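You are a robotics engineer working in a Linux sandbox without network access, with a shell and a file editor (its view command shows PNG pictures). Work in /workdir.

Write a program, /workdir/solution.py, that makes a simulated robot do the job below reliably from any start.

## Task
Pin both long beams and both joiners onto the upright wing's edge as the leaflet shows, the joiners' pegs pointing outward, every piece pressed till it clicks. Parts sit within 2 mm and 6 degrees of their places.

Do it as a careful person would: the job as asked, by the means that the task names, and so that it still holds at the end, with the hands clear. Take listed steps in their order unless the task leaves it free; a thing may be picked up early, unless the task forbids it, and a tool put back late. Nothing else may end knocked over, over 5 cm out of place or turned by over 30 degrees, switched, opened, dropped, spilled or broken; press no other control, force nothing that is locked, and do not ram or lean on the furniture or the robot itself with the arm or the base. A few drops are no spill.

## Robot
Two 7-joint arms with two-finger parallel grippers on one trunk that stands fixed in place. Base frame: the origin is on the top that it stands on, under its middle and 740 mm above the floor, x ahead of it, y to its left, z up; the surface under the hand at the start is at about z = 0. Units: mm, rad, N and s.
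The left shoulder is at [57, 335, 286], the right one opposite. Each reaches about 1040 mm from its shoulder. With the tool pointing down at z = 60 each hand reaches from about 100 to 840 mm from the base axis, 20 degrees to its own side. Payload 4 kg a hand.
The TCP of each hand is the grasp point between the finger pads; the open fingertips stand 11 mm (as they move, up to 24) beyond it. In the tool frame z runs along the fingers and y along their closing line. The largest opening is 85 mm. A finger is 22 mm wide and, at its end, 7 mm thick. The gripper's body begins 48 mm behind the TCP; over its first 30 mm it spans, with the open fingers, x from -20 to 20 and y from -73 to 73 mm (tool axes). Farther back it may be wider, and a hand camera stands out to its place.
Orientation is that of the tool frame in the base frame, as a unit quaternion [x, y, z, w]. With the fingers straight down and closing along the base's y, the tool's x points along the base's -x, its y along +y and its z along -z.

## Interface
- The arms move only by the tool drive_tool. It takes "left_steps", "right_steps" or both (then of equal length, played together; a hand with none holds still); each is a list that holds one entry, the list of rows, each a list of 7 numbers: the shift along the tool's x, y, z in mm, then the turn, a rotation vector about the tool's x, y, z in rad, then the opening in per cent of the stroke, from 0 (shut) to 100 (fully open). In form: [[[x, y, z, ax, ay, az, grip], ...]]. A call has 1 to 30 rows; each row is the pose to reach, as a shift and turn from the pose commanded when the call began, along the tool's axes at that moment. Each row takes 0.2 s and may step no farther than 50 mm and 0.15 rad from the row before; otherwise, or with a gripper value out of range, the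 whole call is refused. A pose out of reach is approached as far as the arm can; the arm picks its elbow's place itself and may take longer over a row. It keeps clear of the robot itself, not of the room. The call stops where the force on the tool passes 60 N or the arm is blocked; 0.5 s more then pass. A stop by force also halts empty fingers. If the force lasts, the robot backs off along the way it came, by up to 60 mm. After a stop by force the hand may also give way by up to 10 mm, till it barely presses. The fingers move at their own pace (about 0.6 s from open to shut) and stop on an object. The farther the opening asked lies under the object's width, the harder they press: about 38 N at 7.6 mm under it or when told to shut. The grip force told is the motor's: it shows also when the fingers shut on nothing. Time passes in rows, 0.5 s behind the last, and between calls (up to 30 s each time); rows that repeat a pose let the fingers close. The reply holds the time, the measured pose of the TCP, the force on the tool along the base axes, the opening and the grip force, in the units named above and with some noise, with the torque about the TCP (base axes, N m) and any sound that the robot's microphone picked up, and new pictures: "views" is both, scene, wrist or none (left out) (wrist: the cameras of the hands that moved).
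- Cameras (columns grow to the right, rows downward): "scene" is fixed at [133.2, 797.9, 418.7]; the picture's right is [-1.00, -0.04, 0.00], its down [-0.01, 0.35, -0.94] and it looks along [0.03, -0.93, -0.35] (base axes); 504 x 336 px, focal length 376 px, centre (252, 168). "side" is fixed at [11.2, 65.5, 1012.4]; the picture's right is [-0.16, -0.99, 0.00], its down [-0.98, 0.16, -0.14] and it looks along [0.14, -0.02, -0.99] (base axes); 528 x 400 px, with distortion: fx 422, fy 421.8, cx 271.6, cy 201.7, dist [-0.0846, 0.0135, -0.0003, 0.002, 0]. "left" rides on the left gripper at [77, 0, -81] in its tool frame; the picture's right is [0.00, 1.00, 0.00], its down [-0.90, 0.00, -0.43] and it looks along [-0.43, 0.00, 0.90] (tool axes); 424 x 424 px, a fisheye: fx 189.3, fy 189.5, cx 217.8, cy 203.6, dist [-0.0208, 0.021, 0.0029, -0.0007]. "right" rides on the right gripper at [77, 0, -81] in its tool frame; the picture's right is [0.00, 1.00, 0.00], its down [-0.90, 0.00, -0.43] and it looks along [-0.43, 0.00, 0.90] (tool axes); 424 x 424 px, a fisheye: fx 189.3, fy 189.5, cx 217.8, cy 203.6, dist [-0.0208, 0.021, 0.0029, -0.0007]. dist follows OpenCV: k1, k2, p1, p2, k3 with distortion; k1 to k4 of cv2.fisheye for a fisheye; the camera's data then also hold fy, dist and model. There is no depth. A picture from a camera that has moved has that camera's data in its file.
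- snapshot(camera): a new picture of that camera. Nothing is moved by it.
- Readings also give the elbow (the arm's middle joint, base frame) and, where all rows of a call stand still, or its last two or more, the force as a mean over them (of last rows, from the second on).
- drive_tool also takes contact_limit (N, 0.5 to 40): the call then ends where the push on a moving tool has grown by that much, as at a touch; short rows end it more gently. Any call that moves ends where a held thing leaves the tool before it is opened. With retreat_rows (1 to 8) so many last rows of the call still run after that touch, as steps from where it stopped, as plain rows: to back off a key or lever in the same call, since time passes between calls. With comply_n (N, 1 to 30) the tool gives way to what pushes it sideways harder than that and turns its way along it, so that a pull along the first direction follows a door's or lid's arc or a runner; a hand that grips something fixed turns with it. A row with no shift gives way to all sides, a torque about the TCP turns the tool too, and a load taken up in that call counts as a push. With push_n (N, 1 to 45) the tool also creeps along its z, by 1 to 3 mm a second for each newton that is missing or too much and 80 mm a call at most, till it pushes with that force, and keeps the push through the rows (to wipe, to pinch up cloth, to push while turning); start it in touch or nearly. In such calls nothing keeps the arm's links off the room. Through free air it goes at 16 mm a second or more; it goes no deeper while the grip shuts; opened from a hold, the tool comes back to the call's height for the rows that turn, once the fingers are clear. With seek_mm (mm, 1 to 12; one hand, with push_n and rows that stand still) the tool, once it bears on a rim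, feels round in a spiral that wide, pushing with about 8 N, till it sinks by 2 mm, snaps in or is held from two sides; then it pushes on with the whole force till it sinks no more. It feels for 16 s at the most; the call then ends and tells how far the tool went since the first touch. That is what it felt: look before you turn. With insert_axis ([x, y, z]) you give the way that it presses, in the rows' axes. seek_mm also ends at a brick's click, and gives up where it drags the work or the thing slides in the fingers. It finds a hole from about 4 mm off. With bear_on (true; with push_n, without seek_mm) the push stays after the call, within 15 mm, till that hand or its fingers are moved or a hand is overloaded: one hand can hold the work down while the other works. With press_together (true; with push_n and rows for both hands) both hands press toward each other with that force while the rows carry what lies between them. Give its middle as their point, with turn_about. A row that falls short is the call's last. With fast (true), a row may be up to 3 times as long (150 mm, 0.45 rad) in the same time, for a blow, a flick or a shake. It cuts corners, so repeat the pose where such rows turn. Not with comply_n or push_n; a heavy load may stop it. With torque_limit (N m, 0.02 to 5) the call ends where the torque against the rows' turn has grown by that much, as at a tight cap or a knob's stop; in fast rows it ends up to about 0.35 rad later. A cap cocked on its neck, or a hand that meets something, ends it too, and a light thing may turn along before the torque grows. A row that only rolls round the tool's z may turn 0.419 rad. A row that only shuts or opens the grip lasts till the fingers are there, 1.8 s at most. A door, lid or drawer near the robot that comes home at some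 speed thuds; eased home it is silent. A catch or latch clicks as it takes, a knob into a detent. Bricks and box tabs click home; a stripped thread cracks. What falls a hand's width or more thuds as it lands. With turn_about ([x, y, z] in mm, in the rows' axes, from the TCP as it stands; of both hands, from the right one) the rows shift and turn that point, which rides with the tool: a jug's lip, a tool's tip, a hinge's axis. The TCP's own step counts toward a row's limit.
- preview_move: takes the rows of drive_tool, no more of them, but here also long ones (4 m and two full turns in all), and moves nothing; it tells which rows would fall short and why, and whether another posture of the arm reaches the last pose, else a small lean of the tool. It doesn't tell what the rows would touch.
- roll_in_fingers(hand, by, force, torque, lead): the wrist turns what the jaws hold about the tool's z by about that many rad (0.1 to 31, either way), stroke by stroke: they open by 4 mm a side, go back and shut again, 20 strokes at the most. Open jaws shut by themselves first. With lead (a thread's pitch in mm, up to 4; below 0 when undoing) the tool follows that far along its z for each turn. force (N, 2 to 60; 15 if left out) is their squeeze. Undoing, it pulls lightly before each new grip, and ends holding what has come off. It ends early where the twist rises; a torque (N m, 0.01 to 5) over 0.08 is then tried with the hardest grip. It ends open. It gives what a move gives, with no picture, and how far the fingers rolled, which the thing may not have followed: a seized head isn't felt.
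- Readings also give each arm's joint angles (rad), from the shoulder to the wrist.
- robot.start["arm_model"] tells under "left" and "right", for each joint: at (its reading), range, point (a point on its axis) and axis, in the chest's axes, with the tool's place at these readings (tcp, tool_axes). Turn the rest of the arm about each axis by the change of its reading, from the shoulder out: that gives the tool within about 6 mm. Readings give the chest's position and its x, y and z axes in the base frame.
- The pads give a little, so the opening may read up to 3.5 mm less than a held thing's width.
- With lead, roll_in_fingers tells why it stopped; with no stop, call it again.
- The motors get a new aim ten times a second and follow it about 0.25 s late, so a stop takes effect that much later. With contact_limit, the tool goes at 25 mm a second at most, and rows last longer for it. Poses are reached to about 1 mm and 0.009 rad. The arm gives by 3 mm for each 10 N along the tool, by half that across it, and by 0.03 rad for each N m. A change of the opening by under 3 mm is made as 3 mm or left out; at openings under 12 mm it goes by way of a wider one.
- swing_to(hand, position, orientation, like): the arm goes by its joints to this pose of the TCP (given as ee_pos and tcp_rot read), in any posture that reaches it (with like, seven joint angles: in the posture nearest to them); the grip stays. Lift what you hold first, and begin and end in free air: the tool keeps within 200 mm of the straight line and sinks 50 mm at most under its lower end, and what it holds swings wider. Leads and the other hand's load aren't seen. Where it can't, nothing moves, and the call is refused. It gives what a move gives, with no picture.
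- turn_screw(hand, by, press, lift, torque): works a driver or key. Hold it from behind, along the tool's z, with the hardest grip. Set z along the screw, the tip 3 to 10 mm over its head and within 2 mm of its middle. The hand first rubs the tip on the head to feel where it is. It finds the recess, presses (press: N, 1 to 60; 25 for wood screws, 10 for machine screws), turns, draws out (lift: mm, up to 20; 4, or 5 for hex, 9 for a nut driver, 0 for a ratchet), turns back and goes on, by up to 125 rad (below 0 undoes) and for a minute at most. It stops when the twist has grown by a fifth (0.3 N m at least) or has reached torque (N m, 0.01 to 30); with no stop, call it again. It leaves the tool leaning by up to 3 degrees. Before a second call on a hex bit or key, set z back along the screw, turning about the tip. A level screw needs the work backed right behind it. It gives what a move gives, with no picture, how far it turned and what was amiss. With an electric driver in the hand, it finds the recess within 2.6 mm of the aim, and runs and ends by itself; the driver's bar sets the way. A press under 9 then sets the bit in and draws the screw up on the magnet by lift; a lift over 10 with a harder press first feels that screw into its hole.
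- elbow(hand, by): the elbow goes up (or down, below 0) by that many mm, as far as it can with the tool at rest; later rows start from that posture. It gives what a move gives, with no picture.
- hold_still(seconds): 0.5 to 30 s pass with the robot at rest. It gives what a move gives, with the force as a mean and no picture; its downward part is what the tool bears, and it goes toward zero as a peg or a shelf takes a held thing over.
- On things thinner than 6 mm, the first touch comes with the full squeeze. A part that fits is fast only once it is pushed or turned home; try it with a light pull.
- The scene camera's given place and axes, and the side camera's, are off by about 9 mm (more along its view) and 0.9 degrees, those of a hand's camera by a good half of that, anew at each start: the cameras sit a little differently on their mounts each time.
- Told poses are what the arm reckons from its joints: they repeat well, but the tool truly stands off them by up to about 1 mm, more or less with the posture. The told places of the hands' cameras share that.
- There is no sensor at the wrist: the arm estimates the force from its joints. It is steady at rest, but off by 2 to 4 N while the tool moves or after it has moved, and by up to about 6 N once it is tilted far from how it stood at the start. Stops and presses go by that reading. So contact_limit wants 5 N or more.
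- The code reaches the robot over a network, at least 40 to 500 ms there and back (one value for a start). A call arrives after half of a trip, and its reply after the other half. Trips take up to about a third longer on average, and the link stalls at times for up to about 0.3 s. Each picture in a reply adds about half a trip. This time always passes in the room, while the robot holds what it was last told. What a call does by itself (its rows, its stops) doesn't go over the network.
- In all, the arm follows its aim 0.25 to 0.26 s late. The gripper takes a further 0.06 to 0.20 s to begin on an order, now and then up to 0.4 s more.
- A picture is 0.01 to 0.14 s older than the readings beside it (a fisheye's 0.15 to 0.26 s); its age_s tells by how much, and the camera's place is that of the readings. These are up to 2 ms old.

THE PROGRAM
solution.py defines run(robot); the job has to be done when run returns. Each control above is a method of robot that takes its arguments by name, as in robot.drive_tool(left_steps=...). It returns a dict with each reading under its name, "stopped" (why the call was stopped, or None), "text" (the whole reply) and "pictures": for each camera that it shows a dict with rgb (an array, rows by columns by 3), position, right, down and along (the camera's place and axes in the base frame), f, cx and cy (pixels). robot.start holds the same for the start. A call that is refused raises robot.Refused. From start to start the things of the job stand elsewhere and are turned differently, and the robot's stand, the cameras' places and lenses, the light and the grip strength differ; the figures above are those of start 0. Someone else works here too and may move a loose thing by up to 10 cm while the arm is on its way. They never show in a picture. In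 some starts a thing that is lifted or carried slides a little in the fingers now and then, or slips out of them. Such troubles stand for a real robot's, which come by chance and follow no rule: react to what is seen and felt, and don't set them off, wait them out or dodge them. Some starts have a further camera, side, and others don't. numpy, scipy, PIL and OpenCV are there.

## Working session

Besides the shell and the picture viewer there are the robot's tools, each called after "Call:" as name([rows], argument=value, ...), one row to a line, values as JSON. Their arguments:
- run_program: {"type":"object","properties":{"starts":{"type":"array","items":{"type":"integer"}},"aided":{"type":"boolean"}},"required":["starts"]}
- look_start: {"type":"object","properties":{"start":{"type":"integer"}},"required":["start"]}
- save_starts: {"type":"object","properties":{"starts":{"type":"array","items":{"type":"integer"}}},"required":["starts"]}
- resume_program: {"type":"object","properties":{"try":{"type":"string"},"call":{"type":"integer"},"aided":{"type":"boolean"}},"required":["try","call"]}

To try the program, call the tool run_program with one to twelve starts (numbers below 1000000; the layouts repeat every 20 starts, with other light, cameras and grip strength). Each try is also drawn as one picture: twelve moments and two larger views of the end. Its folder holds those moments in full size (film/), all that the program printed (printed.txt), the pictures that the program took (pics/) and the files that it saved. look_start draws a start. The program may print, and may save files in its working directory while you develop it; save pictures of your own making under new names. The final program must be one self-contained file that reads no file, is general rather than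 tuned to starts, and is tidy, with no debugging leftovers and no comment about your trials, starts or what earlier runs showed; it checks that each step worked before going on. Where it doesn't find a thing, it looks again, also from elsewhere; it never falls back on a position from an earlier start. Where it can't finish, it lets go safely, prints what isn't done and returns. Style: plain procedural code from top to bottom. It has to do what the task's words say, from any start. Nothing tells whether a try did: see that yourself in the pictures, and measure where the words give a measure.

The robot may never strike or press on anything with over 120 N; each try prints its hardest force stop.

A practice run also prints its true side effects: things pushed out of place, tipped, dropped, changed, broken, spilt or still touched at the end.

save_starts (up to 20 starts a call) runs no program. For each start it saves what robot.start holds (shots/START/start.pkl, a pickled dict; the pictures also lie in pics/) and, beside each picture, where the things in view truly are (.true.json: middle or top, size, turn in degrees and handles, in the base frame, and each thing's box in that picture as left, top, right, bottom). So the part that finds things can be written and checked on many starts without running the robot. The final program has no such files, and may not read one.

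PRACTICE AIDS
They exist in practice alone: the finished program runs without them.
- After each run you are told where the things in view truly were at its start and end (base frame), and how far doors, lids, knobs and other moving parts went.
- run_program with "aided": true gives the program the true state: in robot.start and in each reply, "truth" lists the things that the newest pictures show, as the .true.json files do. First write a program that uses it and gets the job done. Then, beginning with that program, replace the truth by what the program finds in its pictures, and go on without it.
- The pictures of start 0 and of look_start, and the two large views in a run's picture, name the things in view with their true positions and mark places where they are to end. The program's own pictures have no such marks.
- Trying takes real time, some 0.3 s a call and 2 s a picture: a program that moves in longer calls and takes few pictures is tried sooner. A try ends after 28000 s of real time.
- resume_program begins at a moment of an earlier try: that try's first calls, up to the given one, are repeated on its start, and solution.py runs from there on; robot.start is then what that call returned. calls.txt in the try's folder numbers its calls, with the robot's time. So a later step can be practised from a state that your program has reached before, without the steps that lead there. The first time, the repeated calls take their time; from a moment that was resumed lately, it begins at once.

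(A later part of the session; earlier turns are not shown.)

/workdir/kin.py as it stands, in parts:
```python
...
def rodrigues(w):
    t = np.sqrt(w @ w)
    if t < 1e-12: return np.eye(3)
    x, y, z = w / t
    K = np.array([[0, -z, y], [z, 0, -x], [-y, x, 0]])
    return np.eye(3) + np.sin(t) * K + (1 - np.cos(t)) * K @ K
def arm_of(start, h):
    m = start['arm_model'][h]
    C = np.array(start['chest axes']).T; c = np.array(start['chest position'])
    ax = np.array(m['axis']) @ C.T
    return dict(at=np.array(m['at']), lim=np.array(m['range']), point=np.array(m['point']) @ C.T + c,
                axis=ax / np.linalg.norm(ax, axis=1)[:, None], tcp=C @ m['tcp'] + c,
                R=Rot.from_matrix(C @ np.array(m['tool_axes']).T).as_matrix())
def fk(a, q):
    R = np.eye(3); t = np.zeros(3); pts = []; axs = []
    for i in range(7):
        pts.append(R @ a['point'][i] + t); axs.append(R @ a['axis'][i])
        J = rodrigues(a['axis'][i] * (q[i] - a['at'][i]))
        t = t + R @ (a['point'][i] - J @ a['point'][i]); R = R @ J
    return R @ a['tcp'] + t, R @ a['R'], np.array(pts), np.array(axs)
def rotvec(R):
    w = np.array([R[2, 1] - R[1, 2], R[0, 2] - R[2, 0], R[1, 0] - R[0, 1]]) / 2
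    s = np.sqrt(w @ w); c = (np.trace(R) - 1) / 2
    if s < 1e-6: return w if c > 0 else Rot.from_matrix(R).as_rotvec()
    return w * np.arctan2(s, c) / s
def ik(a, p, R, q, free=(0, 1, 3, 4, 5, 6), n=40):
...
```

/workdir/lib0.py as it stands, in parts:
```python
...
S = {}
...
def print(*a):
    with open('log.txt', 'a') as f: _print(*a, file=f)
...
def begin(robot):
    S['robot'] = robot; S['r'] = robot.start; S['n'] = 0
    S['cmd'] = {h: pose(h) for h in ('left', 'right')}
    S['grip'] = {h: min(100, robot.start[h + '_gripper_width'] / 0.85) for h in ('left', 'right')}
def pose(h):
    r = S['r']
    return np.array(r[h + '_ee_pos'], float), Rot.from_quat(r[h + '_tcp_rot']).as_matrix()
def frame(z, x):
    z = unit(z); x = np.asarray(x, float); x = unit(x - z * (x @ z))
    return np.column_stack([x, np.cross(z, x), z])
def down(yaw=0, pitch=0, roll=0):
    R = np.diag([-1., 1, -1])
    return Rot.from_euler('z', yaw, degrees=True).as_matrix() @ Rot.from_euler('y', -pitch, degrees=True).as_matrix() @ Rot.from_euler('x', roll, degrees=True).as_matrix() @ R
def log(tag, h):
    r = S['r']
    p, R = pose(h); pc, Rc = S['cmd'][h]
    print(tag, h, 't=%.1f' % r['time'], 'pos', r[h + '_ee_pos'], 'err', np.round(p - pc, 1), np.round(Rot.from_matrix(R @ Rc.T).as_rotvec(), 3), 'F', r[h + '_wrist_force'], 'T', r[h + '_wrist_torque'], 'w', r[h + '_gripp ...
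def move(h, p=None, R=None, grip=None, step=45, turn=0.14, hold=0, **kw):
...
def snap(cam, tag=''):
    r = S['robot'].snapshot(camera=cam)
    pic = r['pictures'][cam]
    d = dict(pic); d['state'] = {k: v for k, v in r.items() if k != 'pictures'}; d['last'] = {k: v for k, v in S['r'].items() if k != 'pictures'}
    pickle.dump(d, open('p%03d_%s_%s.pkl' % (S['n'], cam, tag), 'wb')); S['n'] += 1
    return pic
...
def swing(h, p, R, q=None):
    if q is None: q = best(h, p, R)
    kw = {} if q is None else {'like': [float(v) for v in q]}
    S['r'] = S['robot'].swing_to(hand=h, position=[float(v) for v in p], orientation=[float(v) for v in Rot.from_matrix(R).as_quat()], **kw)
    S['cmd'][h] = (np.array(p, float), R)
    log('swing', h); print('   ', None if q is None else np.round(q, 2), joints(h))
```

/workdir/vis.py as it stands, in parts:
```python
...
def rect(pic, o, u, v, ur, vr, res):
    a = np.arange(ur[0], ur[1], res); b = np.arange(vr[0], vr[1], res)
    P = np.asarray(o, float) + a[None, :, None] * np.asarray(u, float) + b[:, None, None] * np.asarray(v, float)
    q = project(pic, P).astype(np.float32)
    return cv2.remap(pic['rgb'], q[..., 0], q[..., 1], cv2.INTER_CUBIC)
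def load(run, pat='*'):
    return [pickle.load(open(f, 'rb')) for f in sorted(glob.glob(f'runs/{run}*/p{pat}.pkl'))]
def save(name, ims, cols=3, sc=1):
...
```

Call:
run_program(starts=[11,12,13,14,15,16,17,18,19], aided=true)

```text
start 11: the program ran to its end; ended at 92 s after 66 calls; force stops 0; side effects: none; picture: runs/008_start11/film.png
truly, at the start (base frame, mm): long pin middle [134.0, 194.0, 3.0], turned 47.0 degrees; long pin middle [283.0, 199.0, 3.0], turned -168.0 degrees; short pin middle [167.0, 121.0, 12.0], turned 51.0 degrees; long beam middle [227.0, -360.0, 16.0], turned -90.0 degrees; long beam middle [267.0, -360.0, 16.0], turned -90.0 degrees; joiner middle [190.0, -326.0, 16.0], turned -90.0 degrees; joiner middle [190.0, -396.0, 16.0], turned -90.0 degrees; wing leaflet middle [480.0, -106.0, 133.0], turned -105.0 degrees; upright wing middle [200.0, -110.0, 58.0], turned -90.0 degrees; beam tray middle [230.0, -360.0, 7.0], turned -90.0 degrees; pin tray middle [225.0, 132.0, 10.0], turned -84.0 degrees; slotted holder middle [200.0, -110.0, 19.0], turned -90.0 degrees
truly, at the end (base frame, mm): long pin middle [134.0, 194.0, 3.0], turned 47.0 degrees; long pin middle [283.0, 199.0, 3.0], turned -168.0 degrees; long beam middle [227.0, -360.0, 16.0], turned -90.0 degrees; long beam middle [267.0, -360.0, 16.0], turned -90.0 degrees; joiner middle [190.0, -326.0, 16.0], turned -90.0 degrees; joiner middle [190.0, -396.0, 16.0], turned -90.0 degrees; beam tray middle [230.0, -360.0, 7.0], turned -90.0 degrees; upright wing middle [200.0, -110.0, 58.0], turned -90.0 degrees; slotted holder middle [200.0, -110.0, 19.0], turned -90.0 degrees; wing leaflet middle [480.0, -106.0, 133.0], turned -105.0 degrees

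start 12: the program ran to its end; ended at 82 s after 66 calls; force stops 0; side effects: none; picture: runs/008_start12/film.png
truly, at the start (base frame, mm): long pin middle [312.0, 132.0, 8.0], turned 120.0 degrees; long pin middle [342.0, 152.0, 3.0], turned 9.0 degrees; short pin middle [208.0, 91.0, 3.0], turned 37.0 degrees; short pin middle [258.0, 97.0, 12.0], turned 113.0 degrees; short pin middle [274.0, 256.0, 8.0], turned -93.0 degrees; short pin middle [226.0, 193.0, 8.0], turned -158.0 degrees; long beam middle [283.0, -335.0, 16.0], turned -107.0 degrees; long beam middle [321.0, -346.0, 16.0], turned -107.0 degrees; joiner middle [257.0, -292.0, 16.0], turned -106.0 degrees; joiner middle [237.0, -360.0, 16.0], turned -106.0 degrees; wing leaflet middle [544.0, -83.0, 133.0], turned -94.0 degrees; upright wing middle [250.0, -60.0, 58.0], turned -90.0 degrees; pin tray middle [270.0, 180.0, 10.0], turned -90.0 degrees; slotted holder middle [250.0, -60.0, 19.0], turned -90.0 degrees; beam tray middle [286.0, -336.0, 7.0], turned -106.0 degrees
truly, at the end (base frame, mm): long pin middle [312.0, 132.0, 8.0], turned 120.0 degrees; long pin middle [342.0, 152.0, 3.0], turned 9.0 degrees; short pin middle [208.0, 91.0, 3.0], turned 37.0 degrees; short pin middle [258.0, 97.0, 12.0], turned 113.0 degrees; short pin middle [274.0, 256.0, 8.0], turned -93.0 degrees; short pin middle [226.0, 193.0, 8.0], turned -158.0 degrees; long beam middle [283.0, -335.0, 16.0], turned -107.0 degrees; long beam middle [321.0, -346.0, 16.0], turned -107.0 degrees; joiner middle [257.0, -292.0, 16.0], turned -106.0 degrees; joiner middle [237.0, -360.0, 16.0], turned -106.0 degrees; upright wing middle [250.0, -60.0, 58.0], turned -90.0 degrees; slotted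 holder middle [250.0, -60.0, 19.0], turned -90.0 degrees; wing leaflet middle [544.0, -83.0, 133.0], turned -94.0 degrees; pin tray middle [270.0, 180.0, 10.0], turned -90.0 degrees; beam tray middle [286.0, -336.0, 7.0], turned -106.0 degrees

start 13: the program ran to its end; ended at 99 s after 66 calls; force stops 0; side effects: none; picture: runs/008_start13/film.png
truly, at the start (base frame, mm): long pin middle [213.0, 144.0, 10.0], turned 52.0 degrees; long pin middle [282.0, 266.0, 10.0], turned -61.0 degrees; short pin middle [218.0, 255.0, 12.0], turned 5.0 degrees; short pin middle [194.0, 230.0, 3.0], turned -70.0 degrees; short pin middle [230.0, 226.0, 8.0], turned 121.0 degrees; long beam middle [277.0, -310.0, 16.0], turned -90.0 degrees; long beam middle [317.0, -310.0, 16.0], turned -90.0 degrees; joiner middle [240.0, -276.0, 16.0], turned -90.0 degrees; joiner middle [240.0, -346.0, 16.0], turned -90.0 degrees; wing leaflet middle [521.0, -189.0, 133.0], turned -85.0 degrees; upright wing middle [250.0, -60.0, 58.0], turned -90.0 degrees; beam tray middle [280.0, -310.0, 7.0], turned -90.0 degrees; pin tray middle [269.0, 191.0, 10.0], turned -97.0 degrees; slotted holder middle [250.0, -60.0, 19.0], turned -90.0 degrees
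truly, at the end (base frame, mm): long pin middle [213.0, 144.0, 10.0], turned 52.0 degrees; long pin middle [282.0, 266.0, 10.0], turned -61.0 degrees; long beam middle [277.0, -310.0, 16.0], turned -90.0 degrees; long beam middle [317.0, -310.0, 16.0], turned -90.0 degrees; joiner middle [240.0, -276.0, 16.0], turned -90.0 degrees; joiner middle [240.0, -346.0, 16.0], turned -90.0 degrees; upright wing middle [250.0, -60.0, 58.0], turned -90.0 degrees; slotted holder middle [250.0, -60.0, 19.0], turned -90.0 degrees; wing leaflet middle [521.0, -189.0, 133.0], turned -85.0 degrees; beam tray middle [280.0, -310.0, 7.0], turned -90.0 degrees; pin tray middle [269.0, 191.0, 10.0], turned -97.0 degrees

start 14: the program ran to its end; ended at 99 s after 66 calls; force stops 0; side effects: none; picture: runs/008_start14/film.png
truly, at the start (base frame, mm): long pin middle [347.0, 101.0, 3.0], turned 107.0 degrees; long pin middle [264.0, 235.0, 8.0], turned -119.0 degrees; short pin middle [291.0, 289.0, 3.0], turned 21.0 degrees; short pin middle [236.0, 176.0, 8.0], turned -23.0 degrees; short pin middle [240.0, 90.0, 3.0], turned 59.0 degrees; short pin middle [272.0, 185.0, 8.0], turned -36.0 degrees; long beam middle [277.0, -310.0, 16.0], turned -90.0 degrees; long beam middle [317.0, -310.0, 16.0], turned -90.0 degrees; joiner middle [240.0, -276.0, 16.0], turned -90.0 degrees; joiner middle [240.0, -346.0, 16.0], turned -90.0 degrees; wing leaflet middle [519.0, -61.0, 133.0], turned -88.0 degrees; pin tray middle [270.0, 180.0, 10.0], turned -90.0 degrees; upright wing middle [250.0, -60.0, 58.0], turned -90.0 degrees; beam tray middle [280.0, -310.0, 7.0], turned -90.0 degrees; slotted holder middle [250.0, -60.0, 19.0], turned -90.0 degrees
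truly, at the end (base frame, mm): long pin middle [347.0, 101.0, 3.0], turned 107.0 degrees; long pin middle [264.0, 235.0, 8.0], turned -119.0 degrees; long beam middle [277.0, -310.0, 16.0], turned -90.0 degrees; long beam middle [317.0, -310.0, 16.0], turned -90.0 degrees; joiner middle [240.0, -276.0, 16.0], turned -90.0 degrees; joiner middle [240.0, -346.0, 16.0], turned -90.0 degrees; upright wing middle [250.0, -60.0, 58.0], turned -90.0 degrees; slotted holder middle [250.0, -60.0, 19.0], turned -90.0 degrees; wing leaflet middle [519.0, -61.0, 133.0], turned -88.0 degrees; pin tray middle [270.0, 180.0, 10.0], turned -90.0 degrees; beam tray middle [280.0, -310.0, 7.0], turned -90.0 degrees

start 15: the program ran to its end; ended at 87 s after 66 calls; force stops 0; side effects: none; picture: runs/008_start15/film.png
truly, at the start (base frame, mm): long pin middle [253.0, 227.0, 8.0], turned -3.0 degrees; long pin middle [221.0, 306.0, 8.0], turned 1.0 degrees; short pin middle [349.0, 197.0, 3.0], turned -141.0 degrees; short pin middle [321.0, 343.0, 8.0], turned 20.0 degrees; short pin middle [306.0, 221.0, 8.0], turned -89.0 degrees; long beam middle [276.0, -210.0, 16.0], turned -90.0 degrees; long beam middle [316.0, -210.0, 16.0], turned -90.0 degrees; wing leaflet middle [538.0, -50.0, 133.0], turned -93.0 degrees; upright wing middle [250.0, 40.0, 58.0], turned -90.0 degrees; slotted holder middle [250.0, 40.0, 19.0], turned -90.0 degrees; beam tray middle [280.0, -210.0, 7.0], turned -90.0 degrees; pin tray middle [269.0, 277.0, 10.0], turned -95.0 degrees
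truly, at the end (base frame, mm): long pin middle [253.0, 227.0, 8.0], turned -3.0 degrees; long pin middle [221.0, 306.0, 8.0], turned 1.0 degrees; short pin middle [349.0, 197.0, 3.0], turned -141.0 degrees; short pin middle [321.0, 343.0, 8.0], turned 20.0 degrees; short pin middle [306.0, 221.0, 8.0], turned -89.0 degrees; long beam middle [276.0, -210.0, 16.0], turned -90.0 degrees; long beam middle [316.0, -210.0, 16.0], turned -90.0 degrees; joiner middle [240.0, -176.0, 16.0], turned -90.0 degrees; joiner middle [240.0, -246.0, 16.0], turned -90.0 degrees; upright wing middle [250.0, 40.0, 58.0], turned -90.0 degrees; slotted holder middle [250.0, 40.0, 19.0], turned -90.0 degrees; wing leaflet middle [538.0, -50.0, 133.0], turned -93.0 degrees; pin tray middle [269.0, 277.0, 10.0], turned -95.0 degrees; beam tray middle [280.0, -210.0, 7.0], turned -90.0 degrees

start 16: the program ran to its end; ended at 90 s after 66 calls; force stops 0; side effects: none; picture: runs/008_start16/film.png
truly, at the start (base frame, mm): long pin middle [295.0, 236.0, 3.0], turned 28.0 degrees; long pin middle [261.0, 262.0, 8.0], turned -21.0 degrees; short pin middle [257.0, 231.0, 8.0], turned 35.0 degrees; short pin middle [151.0, 142.0, 3.0], turned -68.0 degrees; short pin middle [249.0, 161.0, 8.0], turned -82.0 degrees; short pin middle [300.0, 180.0, 3.0], turned 109.0 degrees; long beam middle [227.0, -260.0, 16.0], turned -90.0 degrees; long beam middle [267.0, -260.0, 16.0], turned -90.0 degrees; joiner middle [190.0, -226.0, 16.0], turned -90.0 degrees; joiner middle [190.0, -296.0, 16.0], turned -90.0 degrees; wing leaflet middle [460.0, -129.0, 133.0], turned -81.0 degrees; upright wing middle [200.0, -10.0, 58.0], turned -90.0 degrees; beam tray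 middle [230.0, -260.0, 7.0], turned -90.0 degrees; slotted holder middle [200.0, -10.0, 19.0], turned -90.0 degrees; pin tray middle [220.0, 230.0, 10.0], turned -90.0 degrees
truly, at the end (base frame, mm): long pin middle [295.0, 236.0, 3.0], turned 28.0 degrees; long pin middle [261.0, 262.0, 8.0], turned -21.0 degrees; long beam middle [227.0, -260.0, 16.0], turned -90.0 degrees; long beam middle [267.0, -260.0, 16.0], turned -90.0 degrees; joiner middle [190.0, -226.0, 16.0], turned -90.0 degrees; joiner middle [190.0, -296.0, 16.0], turned -90.0 degrees; upright wing middle [200.0, -10.0, 58.0], turned -90.0 degrees; slotted holder middle [200.0, -10.0, 19.0], turned -90.0 degrees; wing leaflet middle [460.0, -129.0, 133.0], turned -81.0 degrees; pin tray middle [220.0, 230.0, 10.0], turned -90.0 degrees; beam tray middle [230.0, -260.0, 7.0], turned -90.0 degrees

start 17: the program ran to its end; ended at 94 s after 66 calls; force stops 0; side effects: none; picture: runs/008_start17/film.png
truly, at the start (base frame, mm): long pin middle [226.0, 257.0, 8.0], turned 156.0 degrees; long pin middle [196.0, 231.0, 3.0], turned 133.0 degrees; short pin middle [200.0, 329.0, 3.0], turned 60.0 degrees; short pin middle [311.0, 279.0, 8.0], turned -34.0 degrees; short pin middle [232.0, 293.0, 8.0], turned 22.0 degrees; long beam middle [277.0, -279.0, 16.0], turned -98.0 degrees; long beam middle [317.0, -284.0, 16.0], turned -98.0 degrees; joiner middle [245.0, -241.0, 16.0], turned -97.0 degrees; joiner middle [236.0, -310.0, 16.0], turned -97.0 degrees; wing leaflet middle [524.0, 103.0, 133.0], turned -73.0 degrees; upright wing middle [250.0, -10.0, 58.0], turned -90.0 degrees; pin tray middle [270.0, 230.0, 10.0], turned -90.0 degrees; slotted holder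 middle [250.0, -10.0, 19.0], turned -90.0 degrees; beam tray middle [281.0, -279.0, 7.0], turned -97.0 degrees
truly, at the end (base frame, mm): long pin middle [226.0, 257.0, 8.0], turned 156.0 degrees; long pin middle [196.0, 231.0, 3.0], turned 133.0 degrees; short pin middle [200.0, 329.0, 3.0], turned 60.0 degrees; short pin middle [311.0, 279.0, 8.0], turned -34.0 degrees; short pin middle [232.0, 293.0, 8.0], turned 22.0 degrees; long beam middle [277.0, -279.0, 16.0], turned -98.0 degrees; long beam middle [317.0, -284.0, 16.0], turned -98.0 degrees; joiner middle [245.0, -241.0, 16.0], turned -97.0 degrees; joiner middle [236.0, -310.0, 16.0], turned -97.0 degrees; upright wing middle [250.0, -10.0, 58.0], turned -90.0 degrees; slotted holder middle [250.0, -10.0, 19.0], turned -90.0 degrees; wing leaflet middle [524.0, 103.0, 133.0], turned -73.0 degrees; pin tray middle [270.0, 230.0, 10.0], turned -90.0 degrees; beam tray middle [281.0, -279.0, 7.0], turned -97.0 degrees

start 18: the program ran to its end; ended at 86 s after 66 calls; force stops 0; side effects: none; picture: runs/008_start18/film.png
truly, at the start (base frame, mm): long pin middle [179.0, 97.0, 8.0], turned 48.0 degrees; long pin middle [190.0, 210.0, 8.0], turned -57.0 degrees; short pin middle [185.0, 136.0, 8.0], turned -64.0 degrees; short pin middle [243.0, 59.0, 3.0], turned -91.0 degrees; long beam middle [227.0, -360.0, 16.0], turned -90.0 degrees; long beam middle [267.0, -360.0, 16.0], turned -90.0 degrees; joiner middle [190.0, -326.0, 16.0], turned -90.0 degrees; joiner middle [190.0, -396.0, 16.0], turned -90.0 degrees; wing leaflet middle [474.0, -177.0, 133.0], turned -77.0 degrees; beam tray middle [230.0, -360.0, 7.0], turned -90.0 degrees; upright wing middle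 [200.0, -110.0, 58.0], turned -90.0 degrees; slotted holder middle [200.0, -110.0, 19.0], turned -90.0 degrees
truly, at the end (base frame, mm): long pin middle [179.0, 97.0, 8.0], turned 48.0 degrees; long pin middle [190.0, 210.0, 8.0], turned -57.0 degrees; short pin middle [185.0, 136.0, 8.0], turned -64.0 degrees; short pin middle [243.0, 59.0, 3.0], turned -91.0 degrees; long beam middle [227.0, -360.0, 16.0], turned -90.0 degrees; long beam middle [267.0, -360.0, 16.0], turned -90.0 degrees; joiner middle [190.0, -326.0, 16.0], turned -90.0 degrees; joiner middle [190.0, -396.0, 16.0], turned -90.0 degrees; beam tray middle [230.0, -360.0, 7.0], turned -90.0 degrees; upright wing middle [200.0, -110.0, 58.0], turned -90.0 degrees; slotted holder middle [200.0, -110.0, 19.0], turned -90.0 degrees; wing leaflet middle [474.0, -177.0, 133.0], turned -77.0 degrees

start 19: the program ran to its end; ended at 100 s after 66 calls; force stops 0; side effects: none; picture: runs/008_start19/film.png
truly, at the start (base frame, mm): long pin middle [275.0, 122.0, 8.0], turned -66.0 degrees; long beam middle [276.0, -310.0, 16.0], turned -90.0 degrees; long beam middle [316.0, -310.0, 16.0], turned -90.0 degrees; joiner middle [240.0, -276.0, 16.0], turned -90.0 degrees; joiner middle [240.0, -346.0, 16.0], turned -90.0 degrees; wing leaflet middle [542.0, -35.0, 133.0], turned -79.0 degrees; upright wing middle [250.0, -60.0, 58.0], turned -90.0 degrees; pin tray middle [270.0, 180.0, 10.0], turned -90.0 degrees; beam tray middle [280.0, -310.0, 7.0], turned -90.0 degrees; slotted holder middle [250.0, -60.0, 19.0], turned -90.0 degrees
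truly, at the end (base frame, mm): long pin middle [275.0, 122.0, 8.0], turned -66.0 degrees; long beam middle [276.0, -310.0, 16.0], turned -90.0 degrees; long beam middle [316.0, -310.0, 16.0], turned -90.0 degrees; joiner middle [240.0, -276.0, 16.0], turned -90.0 degrees; joiner middle [240.0, -346.0, 16.0], turned -90.0 degrees; upright wing middle [250.0, -60.0, 58.0], turned -90.0 degrees; slotted holder middle [250.0, -60.0, 19.0], turned -90.0 degrees; wing leaflet middle [542.0, -35.0, 133.0], turned -79.0 degrees; pin tray middle [270.0, 180.0, 10.0], turned -90.0 degrees; beam tray middle [280.0, -310.0, 7.0], turned -90.0 degrees
```

```bash
cd /workdir; grep -c RESYNC runs/00[678]*/log.txt; du -sh runs; df -h . | tail -1
```

```text
runs/007_start10/log.txt:12
runs/007_start2/log.txt:2
runs/007_start3/log.txt:0
runs/007_start4/log.txt:6
runs/007_start5/log.txt:2
runs/007_start6/log.txt:0
runs/007_start7/log.txt:12
runs/007_start8/log.txt:0
runs/007_start9/log.txt:0
runs/008_start11/log.txt:13
runs/008_start12/log.txt:0
runs/008_start13/log.txt:0
runs/008_start14/log.txt:0
runs/008_start15/log.txt:0
runs/008_start16/log.txt:0
runs/008_start17/log.txt:0
runs/008_start18/log.txt:4
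runs/008_start19/log.txt:0
562M	runs
/dev/vda        252G  2.0G   80G   3% /
```

```bash
cd /workdir; cat >> vis.py <<'EOF'
import json
def survey(i, pat='*'):
    return load('00[678]_start%d/../00[678]_start%d' % (i, i), pat) if False else [pickle.load(open(f, 'rb')) for f in sorted(glob.glob(f'runs/00[678]_start{i}/p{pat}.pkl'))]
def things(i):
    T = {}
    for p in survey(i):
        for t in p['state']['truth']: T[(t['name'], tuple(t['centre']))] = t
    return list(T.values())
def thing(i, name): return [t for t in things(i) if t['name'] == name]
EOF
cat > t1.py <<'EOF'
from vis import *
ims=[]
for i in range(20):
    T=things(i); P=survey(i,'*pins'); tr=[t for t in T if t['name']=='pin tray'][0]
    print(i,len([t for t in T if t['name']=='short pin']),[(t['centre'],t['tilt']) for t in T if t['name'][-3:]=='pin' and t['centre'][2] not in (3,8)], round(P[0]['f']))
    c=np.array(tr['centre']);c[2]=6
    im=rect(P[0],c,[0,-1,0],[-1,0,0],(-130,130),(-105,105),0.6)
    cv2.putText(im,str(i),(5,20),0,0.7,(255,0,0),2)
    ims.append(im)
save('tmp/a.png',ims,4)
EOF
python3 t1.py
```

```text
0 4 [([286.0, 149.0, 7.0], 143)] 189
1 4 [] 189
2 4 [] 189
3 4 [] 189
4 4 [] 189
5 4 [] 189
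6 4 [] 189
7 4 [] 189
8 4 [([318.0, 343.0, 10.0], 103)] 189
9 4 [] 189
10 4 [] 189
11 4 [([167.0, 121.0, 12.0], 83)] 189
12 4 [([258.0, 97.0, 12.0], 84)] 189
13 4 [([213.0, 144.0, 10.0], 102), ([282.0, 266.0, 10.0], 103), ([218.0, 255.0, 12.0], 80)] 189
14 5 [] 189
15 4 [] 189
16 4 [] 189
17 4 [] 189
18 4 [] 189
19 4 [] 189
```

View /workdir/tmp/a.png

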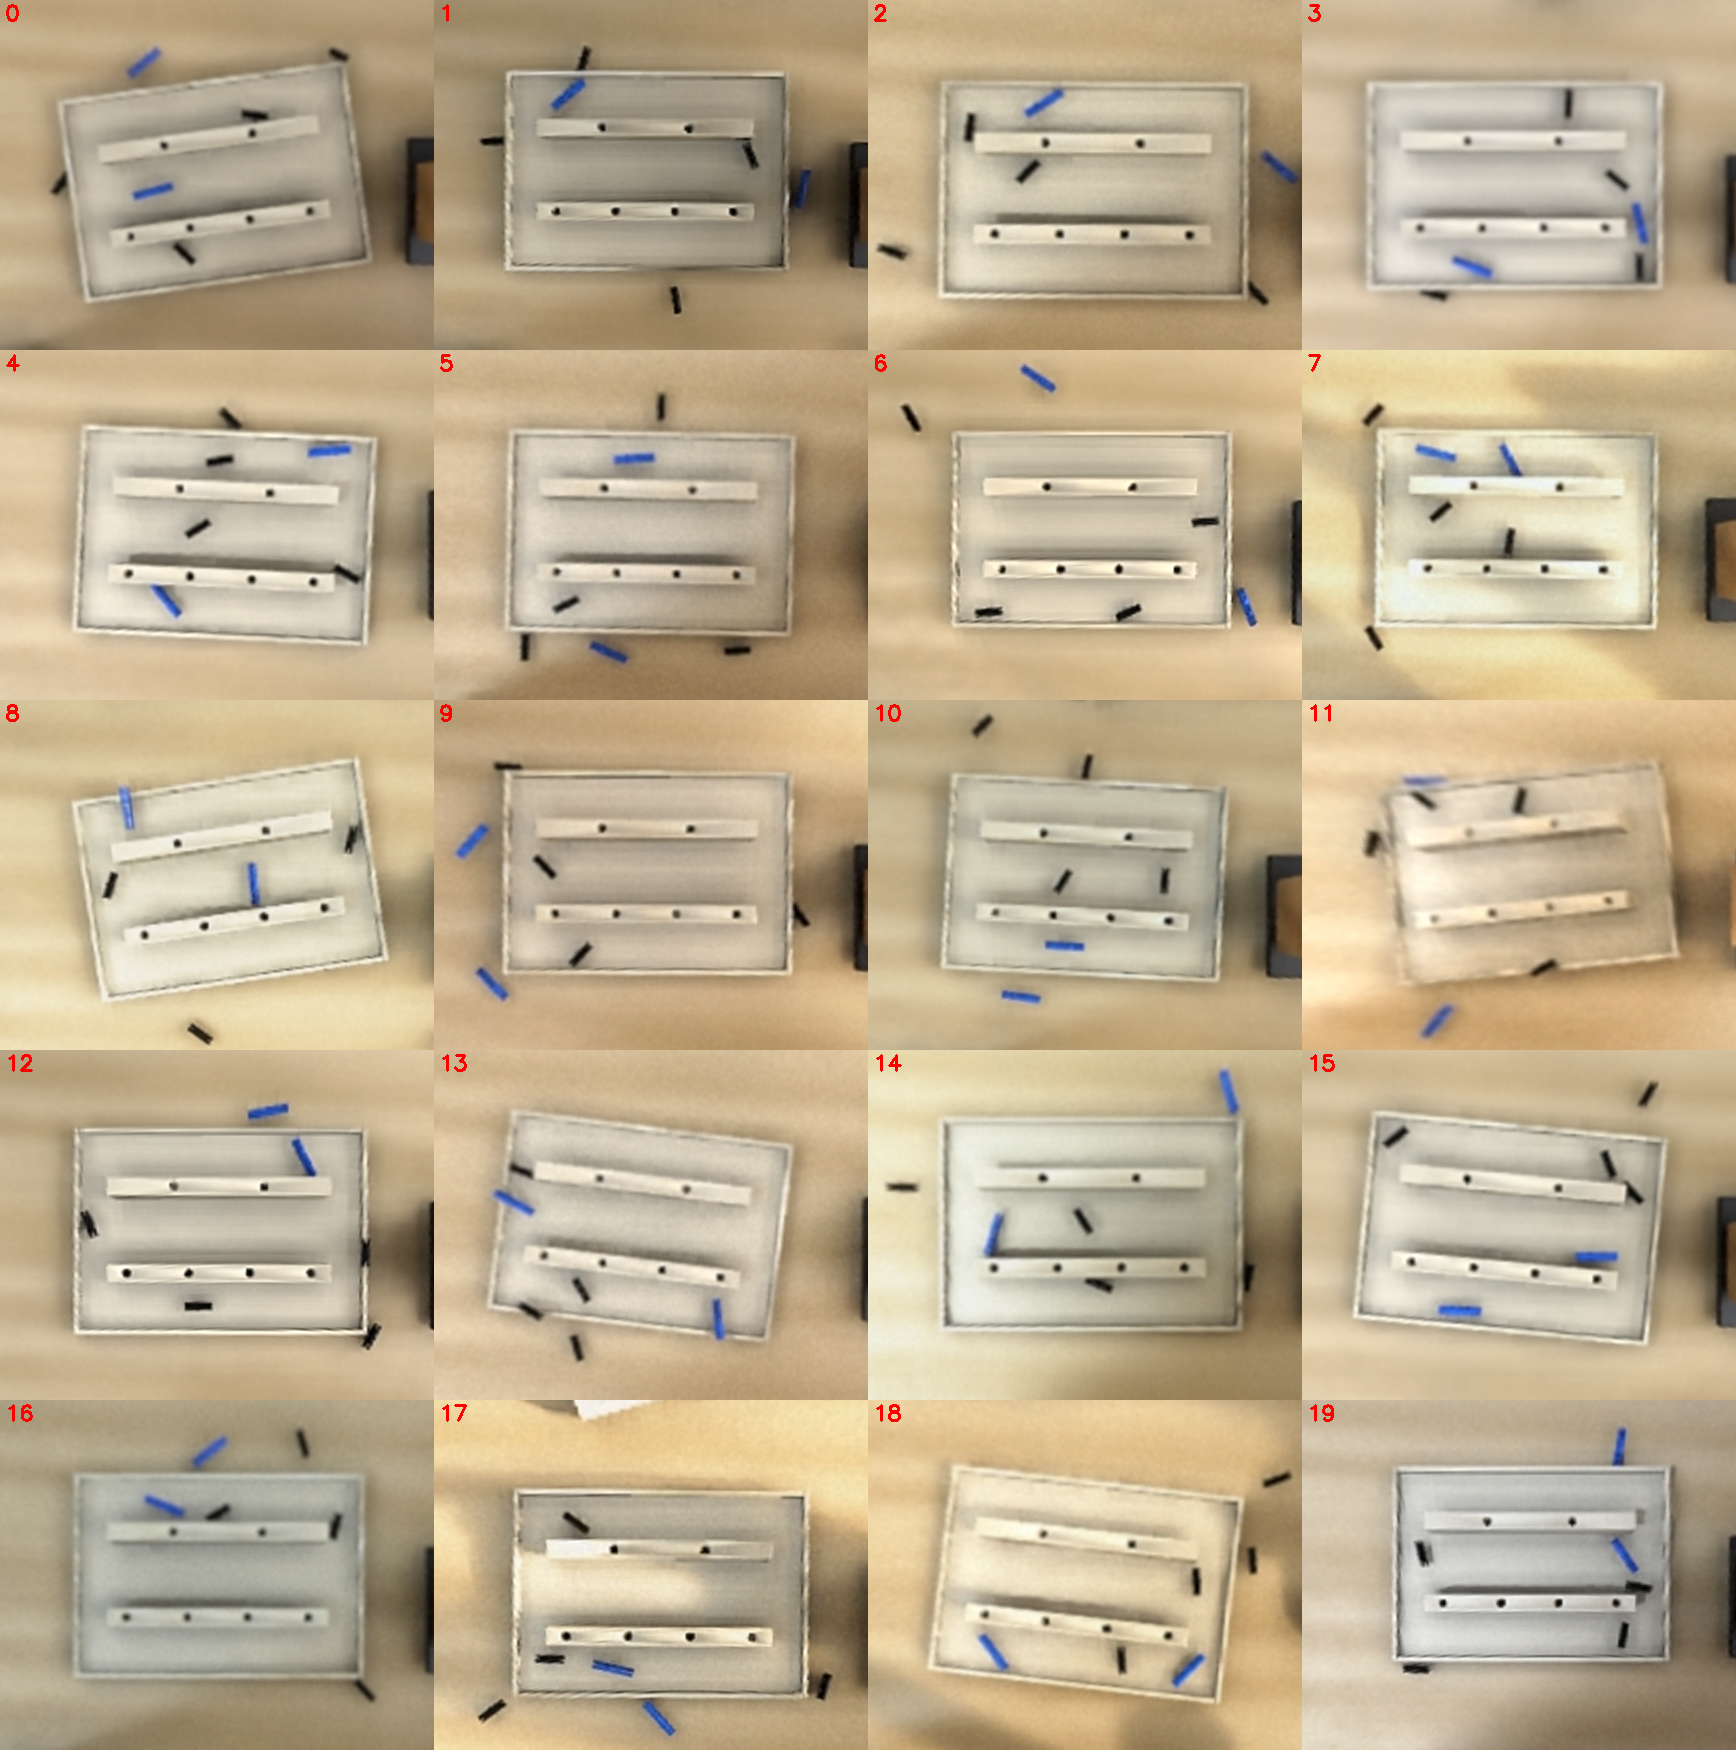

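```bash
cd /workdir; cat > exl.py <<'EOF'
def extra():
    print('   TXT', [l for l in S['r']['text'].split('\n') if not l.startswith(('left_','right_','chest','time','left joints','right joints'))])
def pins(cam='side', kinds=('pin',)):
    r=S['robot'].snapshot(camera=cam)
    print('   TRUTH',[(t['name'],t['centre'],t['yaw'],t['tilt']) for t in r['truth'] if t['name'].endswith(kinds)])
def settle(h,p,R=None,n=2):
    for i in range(n):
        e=np.asarray(p,float)-pose(h)[0]
        if np.abs(e).max()<0.25: break
        move(h,S['cmd'][h][0]+e,R,hold=1)
def pick_pin(c,yaw,L,flip=1,z0=0):
    a=np.radians(yaw-90); d=flip*np.array([np.cos(a),np.sin(a),0]); c=np.array(c,float)
    R=frame([0,0,-1],d)
    p=c-d*(L/2-6+11)
    swing('right',[p[0],p[1],200],R)
    move('right',[p[0],p[1],35+z0],R,grip=16,hold=2)
    move('right',[p[0],p[1],25+z0],R,hold=1,step=5); settle('right',[p[0],p[1],25+z0])
    move('right',None,None,grip=0,hold=3); extra(); snap('right','pin')
    move('right',[p[0],p[1],200],R,hold=1); snap('right','pin')
def hand_over(L):
    Ra=frame([0,1,-1],[0,1,1]); Pa=np.array([310,-40,200.])
    swing('right',Pa,Ra); snap('right','held')
    Rb=frame([0,-1,-1],[-1,0,0])
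    tip=Pa+Ra@[11+L-6,0,21.8]
    p=tip-Rb[:,2]*(24.3-6.5)
    swing('left',p-Rb[:,2]*100,Rb)
    move('left',p-Rb[:,2]*20,Rb,grip=20,hold=2); snap('left','ho'); snap('right','ho')
    move('left',p,Rb,step=5,hold=1); extra(); settle('left',p); snap('left','ho'); snap('right','ho')
    move('left',None,None,grip=0,hold=3); log('  other','right'); snap('left','ho'); snap('right','ho')
    move('right',None,None,grip=25,hold=3); log('  other','left'); snap('left','ho'); snap('right','ho')
    move('right',Pa-Ra[:,2]*15,None,hold=1); snap('left','ho'); snap('right','ho')
    move('right',Pa-Ra[:,2]*150,None,hold=1)
    swing('right',[330,-330,330],down())
EOF
cat > ex5.py <<'EOF'
def run(robot):
    begin(robot)
    move('left',[300,500,380])
    pick_pin([289,287,3],52,24)
    hand_over(24)
    H=np.array([250,12,102.])
    move('left',H+[0,0,80],down(),hold=1); snap('left','ins'); pins('left')
    move('left',H+[0,0,24.3+17.5+4],down(),hold=1); settle('left',H+[0,0,24.3+17.5+4]); snap('left','ins'); pins('left')
    for k in range(1,9):
        move('left',S['cmd']['left'][0]-[0,0,2],None,hold=2); extra()
        if S['r']['left_wrist_force'][2]>25: break
    snap('left','ins'); pins('left')
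    move('left',None,None,grip=25,hold=3); extra()
    move('left',H+[0,0,60],down(),hold=1); snap('left','ins'); pins('left')
EOF
cat kin.py lib0.py exl.py ex5.py > solution.py
```

```text
(no output)
```

Call:
run_program(starts=[9], aided=true)

```text
start 9: the program crashed; ended at 28 s after 11 calls; force stops 0; side effects: wing long0 is still touched; picture: runs/009_start9/film.png
truly, at the start (base frame, mm): long pin middle [289.0, 287.0, 3.0], turned 52.0 degrees; long pin middle [203.0, 274.0, 3.0], turned 146.0 degrees; short pin middle [222.0, 219.0, 8.0], turned -110.0 degrees; short pin middle [245.0, 89.0, 3.0], turned 133.0 degrees; short pin middle [273.0, 241.0, 8.0], turned 138.0 degrees; long beam middle [277.0, -310.0, 16.0], turned -90.0 degrees; long beam middle [317.0, -310.0, 16.0], turned -90.0 degrees; joiner middle [240.0, -276.0, 16.0], turned -90.0 degrees; wing leaflet middle [515.0, -104.0, 133.0], turned -101.0 degrees; upright wing middle [250.0, -60.0, 58.0], turned -90.0 degrees; slotted holder middle [250.0, -60.0, 19.0], turned -90.0 degrees; pin tray middle [270.0, 180.0, 10.0], turned -90.0 degrees; beam tray middle [280.0, -310.0, 7.0], turned -90.0 degrees
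truly, at the end (base frame, mm): long pin middle [290.0, 286.0, 178.0], turned 51.0 degrees; long pin middle [203.0, 274.0, 3.0], turned 146.0 degrees; short pin middle [222.0, 219.0, 8.0], turned -110.0 degrees; short pin middle [245.0, 89.0, 3.0], turned 133.0 degrees; short pin middle [334.0, 265.0, 3.0], turned 173.0 degrees; short pin middle [273.0, 241.0, 8.0], turned 138.0 degrees; long beam middle [277.0, -310.0, 16.0], turned -90.0 degrees; long beam middle [317.0, -310.0, 16.0], turned -90.0 degrees; joiner middle [240.0, -276.0, 16.0], turned -90.0 degrees; pin tray middle [270.0, 180.0, 10.0], turned -90.0 degrees; upright wing middle [250.0, -60.0, 58.0], turned -90.0 degrees; slotted holder middle [250.0, -60.0, 19.0], turned -90.0 degrees
Traceback (most recent call last):
  File "solution.py", line 156, in run
    hand_over(24)
    ~~~~~~~~~^^^^
  File "solution.py", line 140, in hand_over
    swing('right',Pa,Ra); snap('right','held')
    ~~~~~^^^^^^^^^^^^^^^
  File "solution.py", line 116, in swing
    S['r'] = S['robot'].swing_to(hand=h, position=[float(v) for v in p], orientation=[float(v) for v in Rot.from_matrix(R).as_quat()], **kw)
             ~~~~~~~~~~~~~~~~~~~^^^^^^^^^^^^^^^^^^^^^^^^^^^^^^^^^^^^^^^^^^^^^^^^^^^^^^^^^^^^^^^^^^^^^^^^^^^^^^^^^^^^^^^^^^^^^^^^^^^^^^^^^^^^
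Refused: it found no way there; nothing moved
```

```bash
cd /workdir; cut -c1-230 runs/009_start9/log.txt | grep -v "TXT \[\]" | sed 's/stop None None//'; cat > t1.py <<'EOF'
from vis import *
P=load('009')
save('tmp/a.png',[p['rgb'][130:310,130:310] for p in P],6,1.65)
EOF
python3 t1.py
```

```text
move left t=3.4 pos [301.0, 499.1, 380.5] err [ 1.  -0.9  0.5] [-0.    -0.002 -0.002] F [-0.6, 0.4, 0.9] T [-0.14, 0.02, 0.16] w 85.1 0.0 
swing right t=16.8 pos [275.3, 297.8, 200.3] err [-0.3  0.3  0.3] [ 0.003  0.003 -0.001] F [1.4, -1.3, 0.9] T [0.08, 0.05, 0.02] w 85.1 0.0 
    [ 1.24  0.98  0.    0.63 -0.    1.54 -1.9 ] [ 1.248  0.976  0.04   0.63  -0.038  1.532 -1.887]
move right t=18.8 pos [275.3, 297.7, 34.9] err [-0.3  0.2 -0.1] [-0.002  0.001 -0.001] F [-0.1, 0.0, 0.5] T [-0.16, -0.19, 0.02] w 13.1 0.2 
move right t=20.3 pos [275.6, 297.1, 25.0] err [-0.  -0.4  0. ] [ 0.     0.    -0.001] F [-0.5, -0.5, 0.6] T [-0.04, -0.08, 0.18] w 13.1 0.1 
move right t=21.6 pos [275.6, 297.0, 24.9] err [-0.  -0.8 -0.1] [ 0.     0.    -0.001] F [-0.6, -0.8, 0.7] T [0.03, -0.05, 0.19] w 13.1 0.0 
move right t=22.9 pos [275.3, 298.3, 24.7] err [-0.3  0.  -0.4] [-0.002  0.001 -0.001] F [-0.6, -1.2, 0.7] T [0.09, -0.14, 0.19] w 13.1 0.1 
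move right t=24.8 pos [275.3, 298.3, 24.7] err [-0.3  0.  -0.4] [-0.002  0.001 -0.001] F [-0.7, -1.2, 0.8] T [0.09, -0.16, 0.2] w 4.9 26.5 
move right t=27.2 pos [275.9, 297.3, 200.6] err [ 0.3 -0.2  0.6] [ 0.     0.    -0.001] F [0.0, -1.2, 0.4] T [0.2, -0.17, 0.14] w 4.9 26.3 
```

View /workdir/tmp/a.png

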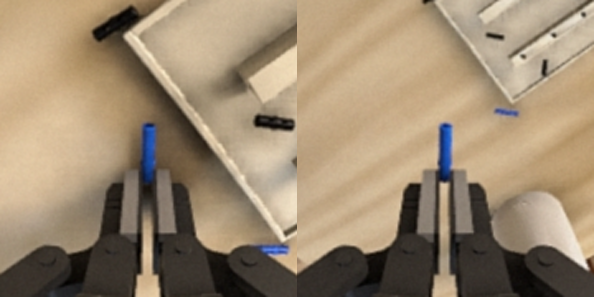

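```bash
cd /workdir; cat > t1.py <<'EOF'
from vis import *
from kin import *
np.set_printoptions(precision=2,suppress=True,linewidth=150)
for i in (4,11):
  s=pickle.load(open(f'shots/{i}/start.pkl','rb'))
  fs=sorted(glob.glob(f'runs/00[678]_start{i}/p*.pkl')); qp={}
  for f in fs:
    p=pickle.load(open(f,'rb')); h=f.split('_')[-2]; l=p['last']; q=np.array(l[h+'_joint angles']); a=arm_of(s,h)
    pred=None
    if h in qp:
        P0,R0,_,_=fk(a,qp[h]); P1,R1,_,_=fk(a,q); x=qp[h]; w=rotvec(R0.T@R1)
        for t in np.linspace(0,1,11)[1:]:
            y=ik(a,P0+(P1-P0)*t,R0@rodrigues(w*t),x,range(7))
            if y is not None: x=y
        pred=x-q
    qp[h]=q
    print(i,h[0],np.round(l[h+'_ee_pos']),q,pred)
EOF
python3 t1.py
```

```text
4 r [300.  90. 200.] [ 1.    0.51 -0.08  1.54  0.04  1.1   2.05] None
4 r [310. 125. 130.] [ 1.01  0.67 -0.09  1.5   0.07  0.97  2.02] [ 0.01 -0.    0.02  0.   -0.01 -0.    0.01]
4 r [295.  55. 131.] [ 0.96  0.54 -0.09  1.76  0.06  0.85  2.07] [-0.01  0.   -0.01 -0.    0.01  0.   -0.01]
4 r [265.  90. 135.] [ 1.05  0.56 -0.09  1.69  0.07  0.89  1.97] [ 0.01 -0.    0.01  0.   -0.01 -0.    0.  ]
4 r [250.  50. 135.] [ 1.33  0.49  0.33  1.85 -0.21  0.83  0.67] [-0.   -0.   -0.01 -0.    0.   -0.   -0.  ]
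4 r [235.  60. 135.] [ 1.66  0.56  0.75  1.85 -0.48  0.91 -0.68] [-0. -0. -0. -0.  0. -0. -0.]
4 r [210. 120. 130.] [ 1.72  0.67  0.75  1.69 -0.53  0.99 -0.78] [-0.01 -0.   -0.02 -0.    0.01 -0.01 -0.01]
4 r [330. 310. 150.] [ 1.17  1.13 -0.01  0.47  0.01  1.55  1.97] [-0.  0. -0. -0.  0. -0. -0.]
4 r [290. 280.  71.] [ 1.2   1.03 -0.03  0.94  0.03  1.17  1.92] [ 0.   -0.    0.01  0.   -0.01 -0.    0.01]
4 r [350. 280.  70.] [ 1.12  1.1  -0.    0.78  0.01  1.26  2.01] [-0.01  0.   -0.02 -0.    0.02 -0.   -0.01]
4 r [350. 340.  70.] [ 1.16  1.43  0.01  0.03 -0.01  1.68  1.98] [ 0.   -0.01  0.    0.02 -0.   -0.01  0.  ]
4 r [290. 360.  71.] [ 1.25  1.37 -0.01  0.17  0.01  1.6   1.89] [ 0.   -0.    0.02  0.   -0.01 -0.    0.  ]
4 r [240. 360.  71.] [ 1.31  1.25 -0.01  0.43  0.02  1.45  1.82] [ 0. -0.  0.  0. -0. -0.  0.]
4 r [240. 280.  71.] [ 1.28  0.99 -0.01  1.03  0.01  1.12  1.85] [-0.01  0.   -0.02 -0.    0.02  0.   -0.01]
4 l [300.  90. 200.] [-1.44 -0.96 -1.3   1.98 -0.91  1.55 -2.79] None
4 l [310. 125. 130.] [-1.56 -1.02 -1.42  2.14 -1.03  1.4  -2.59] [ 0.  0. -0. -0.  0. -0. -0.]
4 l [294.  54. 130.] [-1.43 -1.09 -1.44  2.02 -1.08  1.48 -2.82] [ 0.  0. -0. -0.  0. -0. -0.]
4 l [264.  89. 135.] [-1.37 -1.05 -1.37  2.15 -1.03  1.44 -2.74] [ 0.  0. -0.  0.  0. -0. -0.]
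4 l [250.  50. 136.] [-1.31 -0.73 -1.73  2.09 -0.84  1.09 -1.58] [ 0.02 -0.07  0.08 -0.   -0.06  0.08  0.06]
4 l [235.  60. 135.] [-1.45 -0.46 -2.12  2.14 -0.55  0.83 -0.33] [ 0.01 -0.01  0.01 -0.   -0.01  0.    0.01]
4 l [210. 120. 130.] [-1.38 -0.35 -2.03  2.33 -0.5   0.72 -0.29] [-0.01  0.01 -0.02  0.    0.01 -0.01 -0.01]
4 l [322. -67. 165.] [-1.54 -1.44 -1.09  1.6  -1.4   2.05 -3.07] [ 0.08  0.35 -0.45 -0.    0.31 -0.46  6.14]
4 l [318. -71. 158.] [-1.53 -1.45 -1.09  1.61 -1.42  2.04 -3.06] [-0. -0.  0.  0. -0.  0.  0.]
4 l [311. -75. 150.] [-1.52 -1.47 -1.09  1.62 -1.44  2.05 -3.06] [ 0.    0.01 -0.01 -0.    0.01 -0.01 -0.  ]
4 l [310. -76. 149.] [-1.51 -1.47 -1.09  1.62 -1.44  2.05 -3.06] [-0. -0.  0.  0. -0.  0.  0.]
11 r [ 249. -110.  200.] [ 2.81 -0.28  1.77  2.16  0.35  0.95  1.91] None
11 r [260. -77. 131.] [ 3.06 -0.86  1.62  2.19  0.97  1.14  1.19] [-6.14  0.37  0.48 -0.   -0.37 -0.35  0.46]
11 r [ 245. -145.  130.] [ 2.85 -0.82  1.5   2.37  0.96  1.1   1.18] [ 0.  0.  0.  0. -0. -0.  0.]
11 r [ 215. -110.  135.] [ 3.02 -0.77  1.54  2.34  0.93  1.07  1.08] [ 0. -0. -0.  0.  0.  0. -0.]
11 r [ 200. -150.  135.] [ 2.86 -0.35  1.76  2.45  0.56  0.7   0.04] [ 0.    0.    0.01 -0.   -0.01 -0.    0.01]
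11 r [ 185. -141.  136.] [ 3.   -0.25  1.91  2.45  0.41  0.65 -1.41] [-6.06  0.1   0.33 -0.   -0.18 -0.04  0.24]
11 r [ 176. -117.  133.] [ 3.06 -0.56  1.63  2.42  0.78  0.85 -1.99] [-6.17  0.27  0.35 -0.   -0.34 -0.2   0.46]
11 r [241. -60. 190.] [ 3.06 -0.67  1.58  2.09  0.75  1.17  1.32] [-5.84  0.44  0.9  -0.01 -0.56 -0.28  0.7 ]
11 r [241. -60. 189.] [ 3.06 -0.68  1.58  2.09  0.75  1.17  1.32] [-0.  0.  0.  0. -0. -0.  0.]
11 r [241. -59. 188.] [ 3.07 -0.66  1.6   2.09  0.74  1.16  1.33] [ 0.   -0.02 -0.02 -0.    0.01  0.02 -0.02]
11 r [243. -58. 188.] [ 3.06 -0.67  1.59  2.09  0.75  1.16  1.33] [-0.    0.01  0.01  0.   -0.01 -0.01  0.01]
11 r [245. -56. 188.] [ 3.05 -0.67  1.59  2.09  0.75  1.15  1.32] [-0.  0.  0.  0. -0. -0.  0.]
11 r [245. -54. 188.] [ 3.06 -0.67  1.6   2.09  0.76  1.15  1.32] [ 0. -0. -0. -0.  0.  0. -0.]
11 r [245. -54. 188.] [ 3.06 -0.67  1.6   2.09  0.76  1.15  1.32] [ 0. -0. -0.  0.  0.  0.  0.]
11 l [ 250. -110.  200.] [-1.62 -0.57 -2.49  1.54 -0.36  1.16  2.34] None
11 l [260. -75. 130.] [-1.66 -0.61 -2.5   1.74 -0.44  0.94  2.48] [-0.01  0.   -0.01  0.    0.01 -0.   -0.01]
11 l [ 244. -145.  130.] [-1.63 -0.71 -2.54  1.53 -0.44  1.04  2.34] [ 0.01 -0.    0.02 -0.   -0.01  0.    0.01]
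11 l [ 214. -110.  135.] [-1.55 -0.63 -2.52  1.68 -0.43  0.97  2.34] [-0.    0.   -0.01  0.    0.   -0.   -0.  ]
11 l [200. -70. 135.] [-1.29 -0.69 -2.11  1.82 -0.68  1.04  1.03] [ 0.   -0.    0.01 -0.   -0.01  0.01  0.01]
11 l [ 184. -140.  135.] [-1.31 -0.79 -2.15  1.6  -0.71  1.15 -0.68] [ 0.11 -0.18  0.34 -0.   -0.25  0.21  0.18]
11 l [160. -80. 130.] [-1.19 -0.7  -2.1   1.83 -0.7   1.03 -0.62] [-0.01  0.01 -0.01  0.    0.01 -0.01 -0.01]
11 l [ 289. -340.  149.] [-1.88 -1.22 -2.62  0.27 -0.49  1.68  2.01] [-0.04  0.01 -0.31  0.01  0.29 -0.02 -0.04]
11 l [ 249. -329.   70.] [-1.71 -1.19 -2.48  0.69 -0.62  1.39  2.11] [-0.03  0.02 -0.13  0.    0.12 -0.03 -0.04]
11 l [ 216. -330.   62.] [-1.64 -1.18 -2.48  0.76 -0.63  1.35  2.09] [-0.    0.   -0.01  0.    0.01 -0.   -0.  ]
11 l [ 216. -330.   62.] [-1.64 -1.18 -2.48  0.76 -0.63  1.35  2.09] [ 0. -0.  0. -0. -0.  0.  0.]
```

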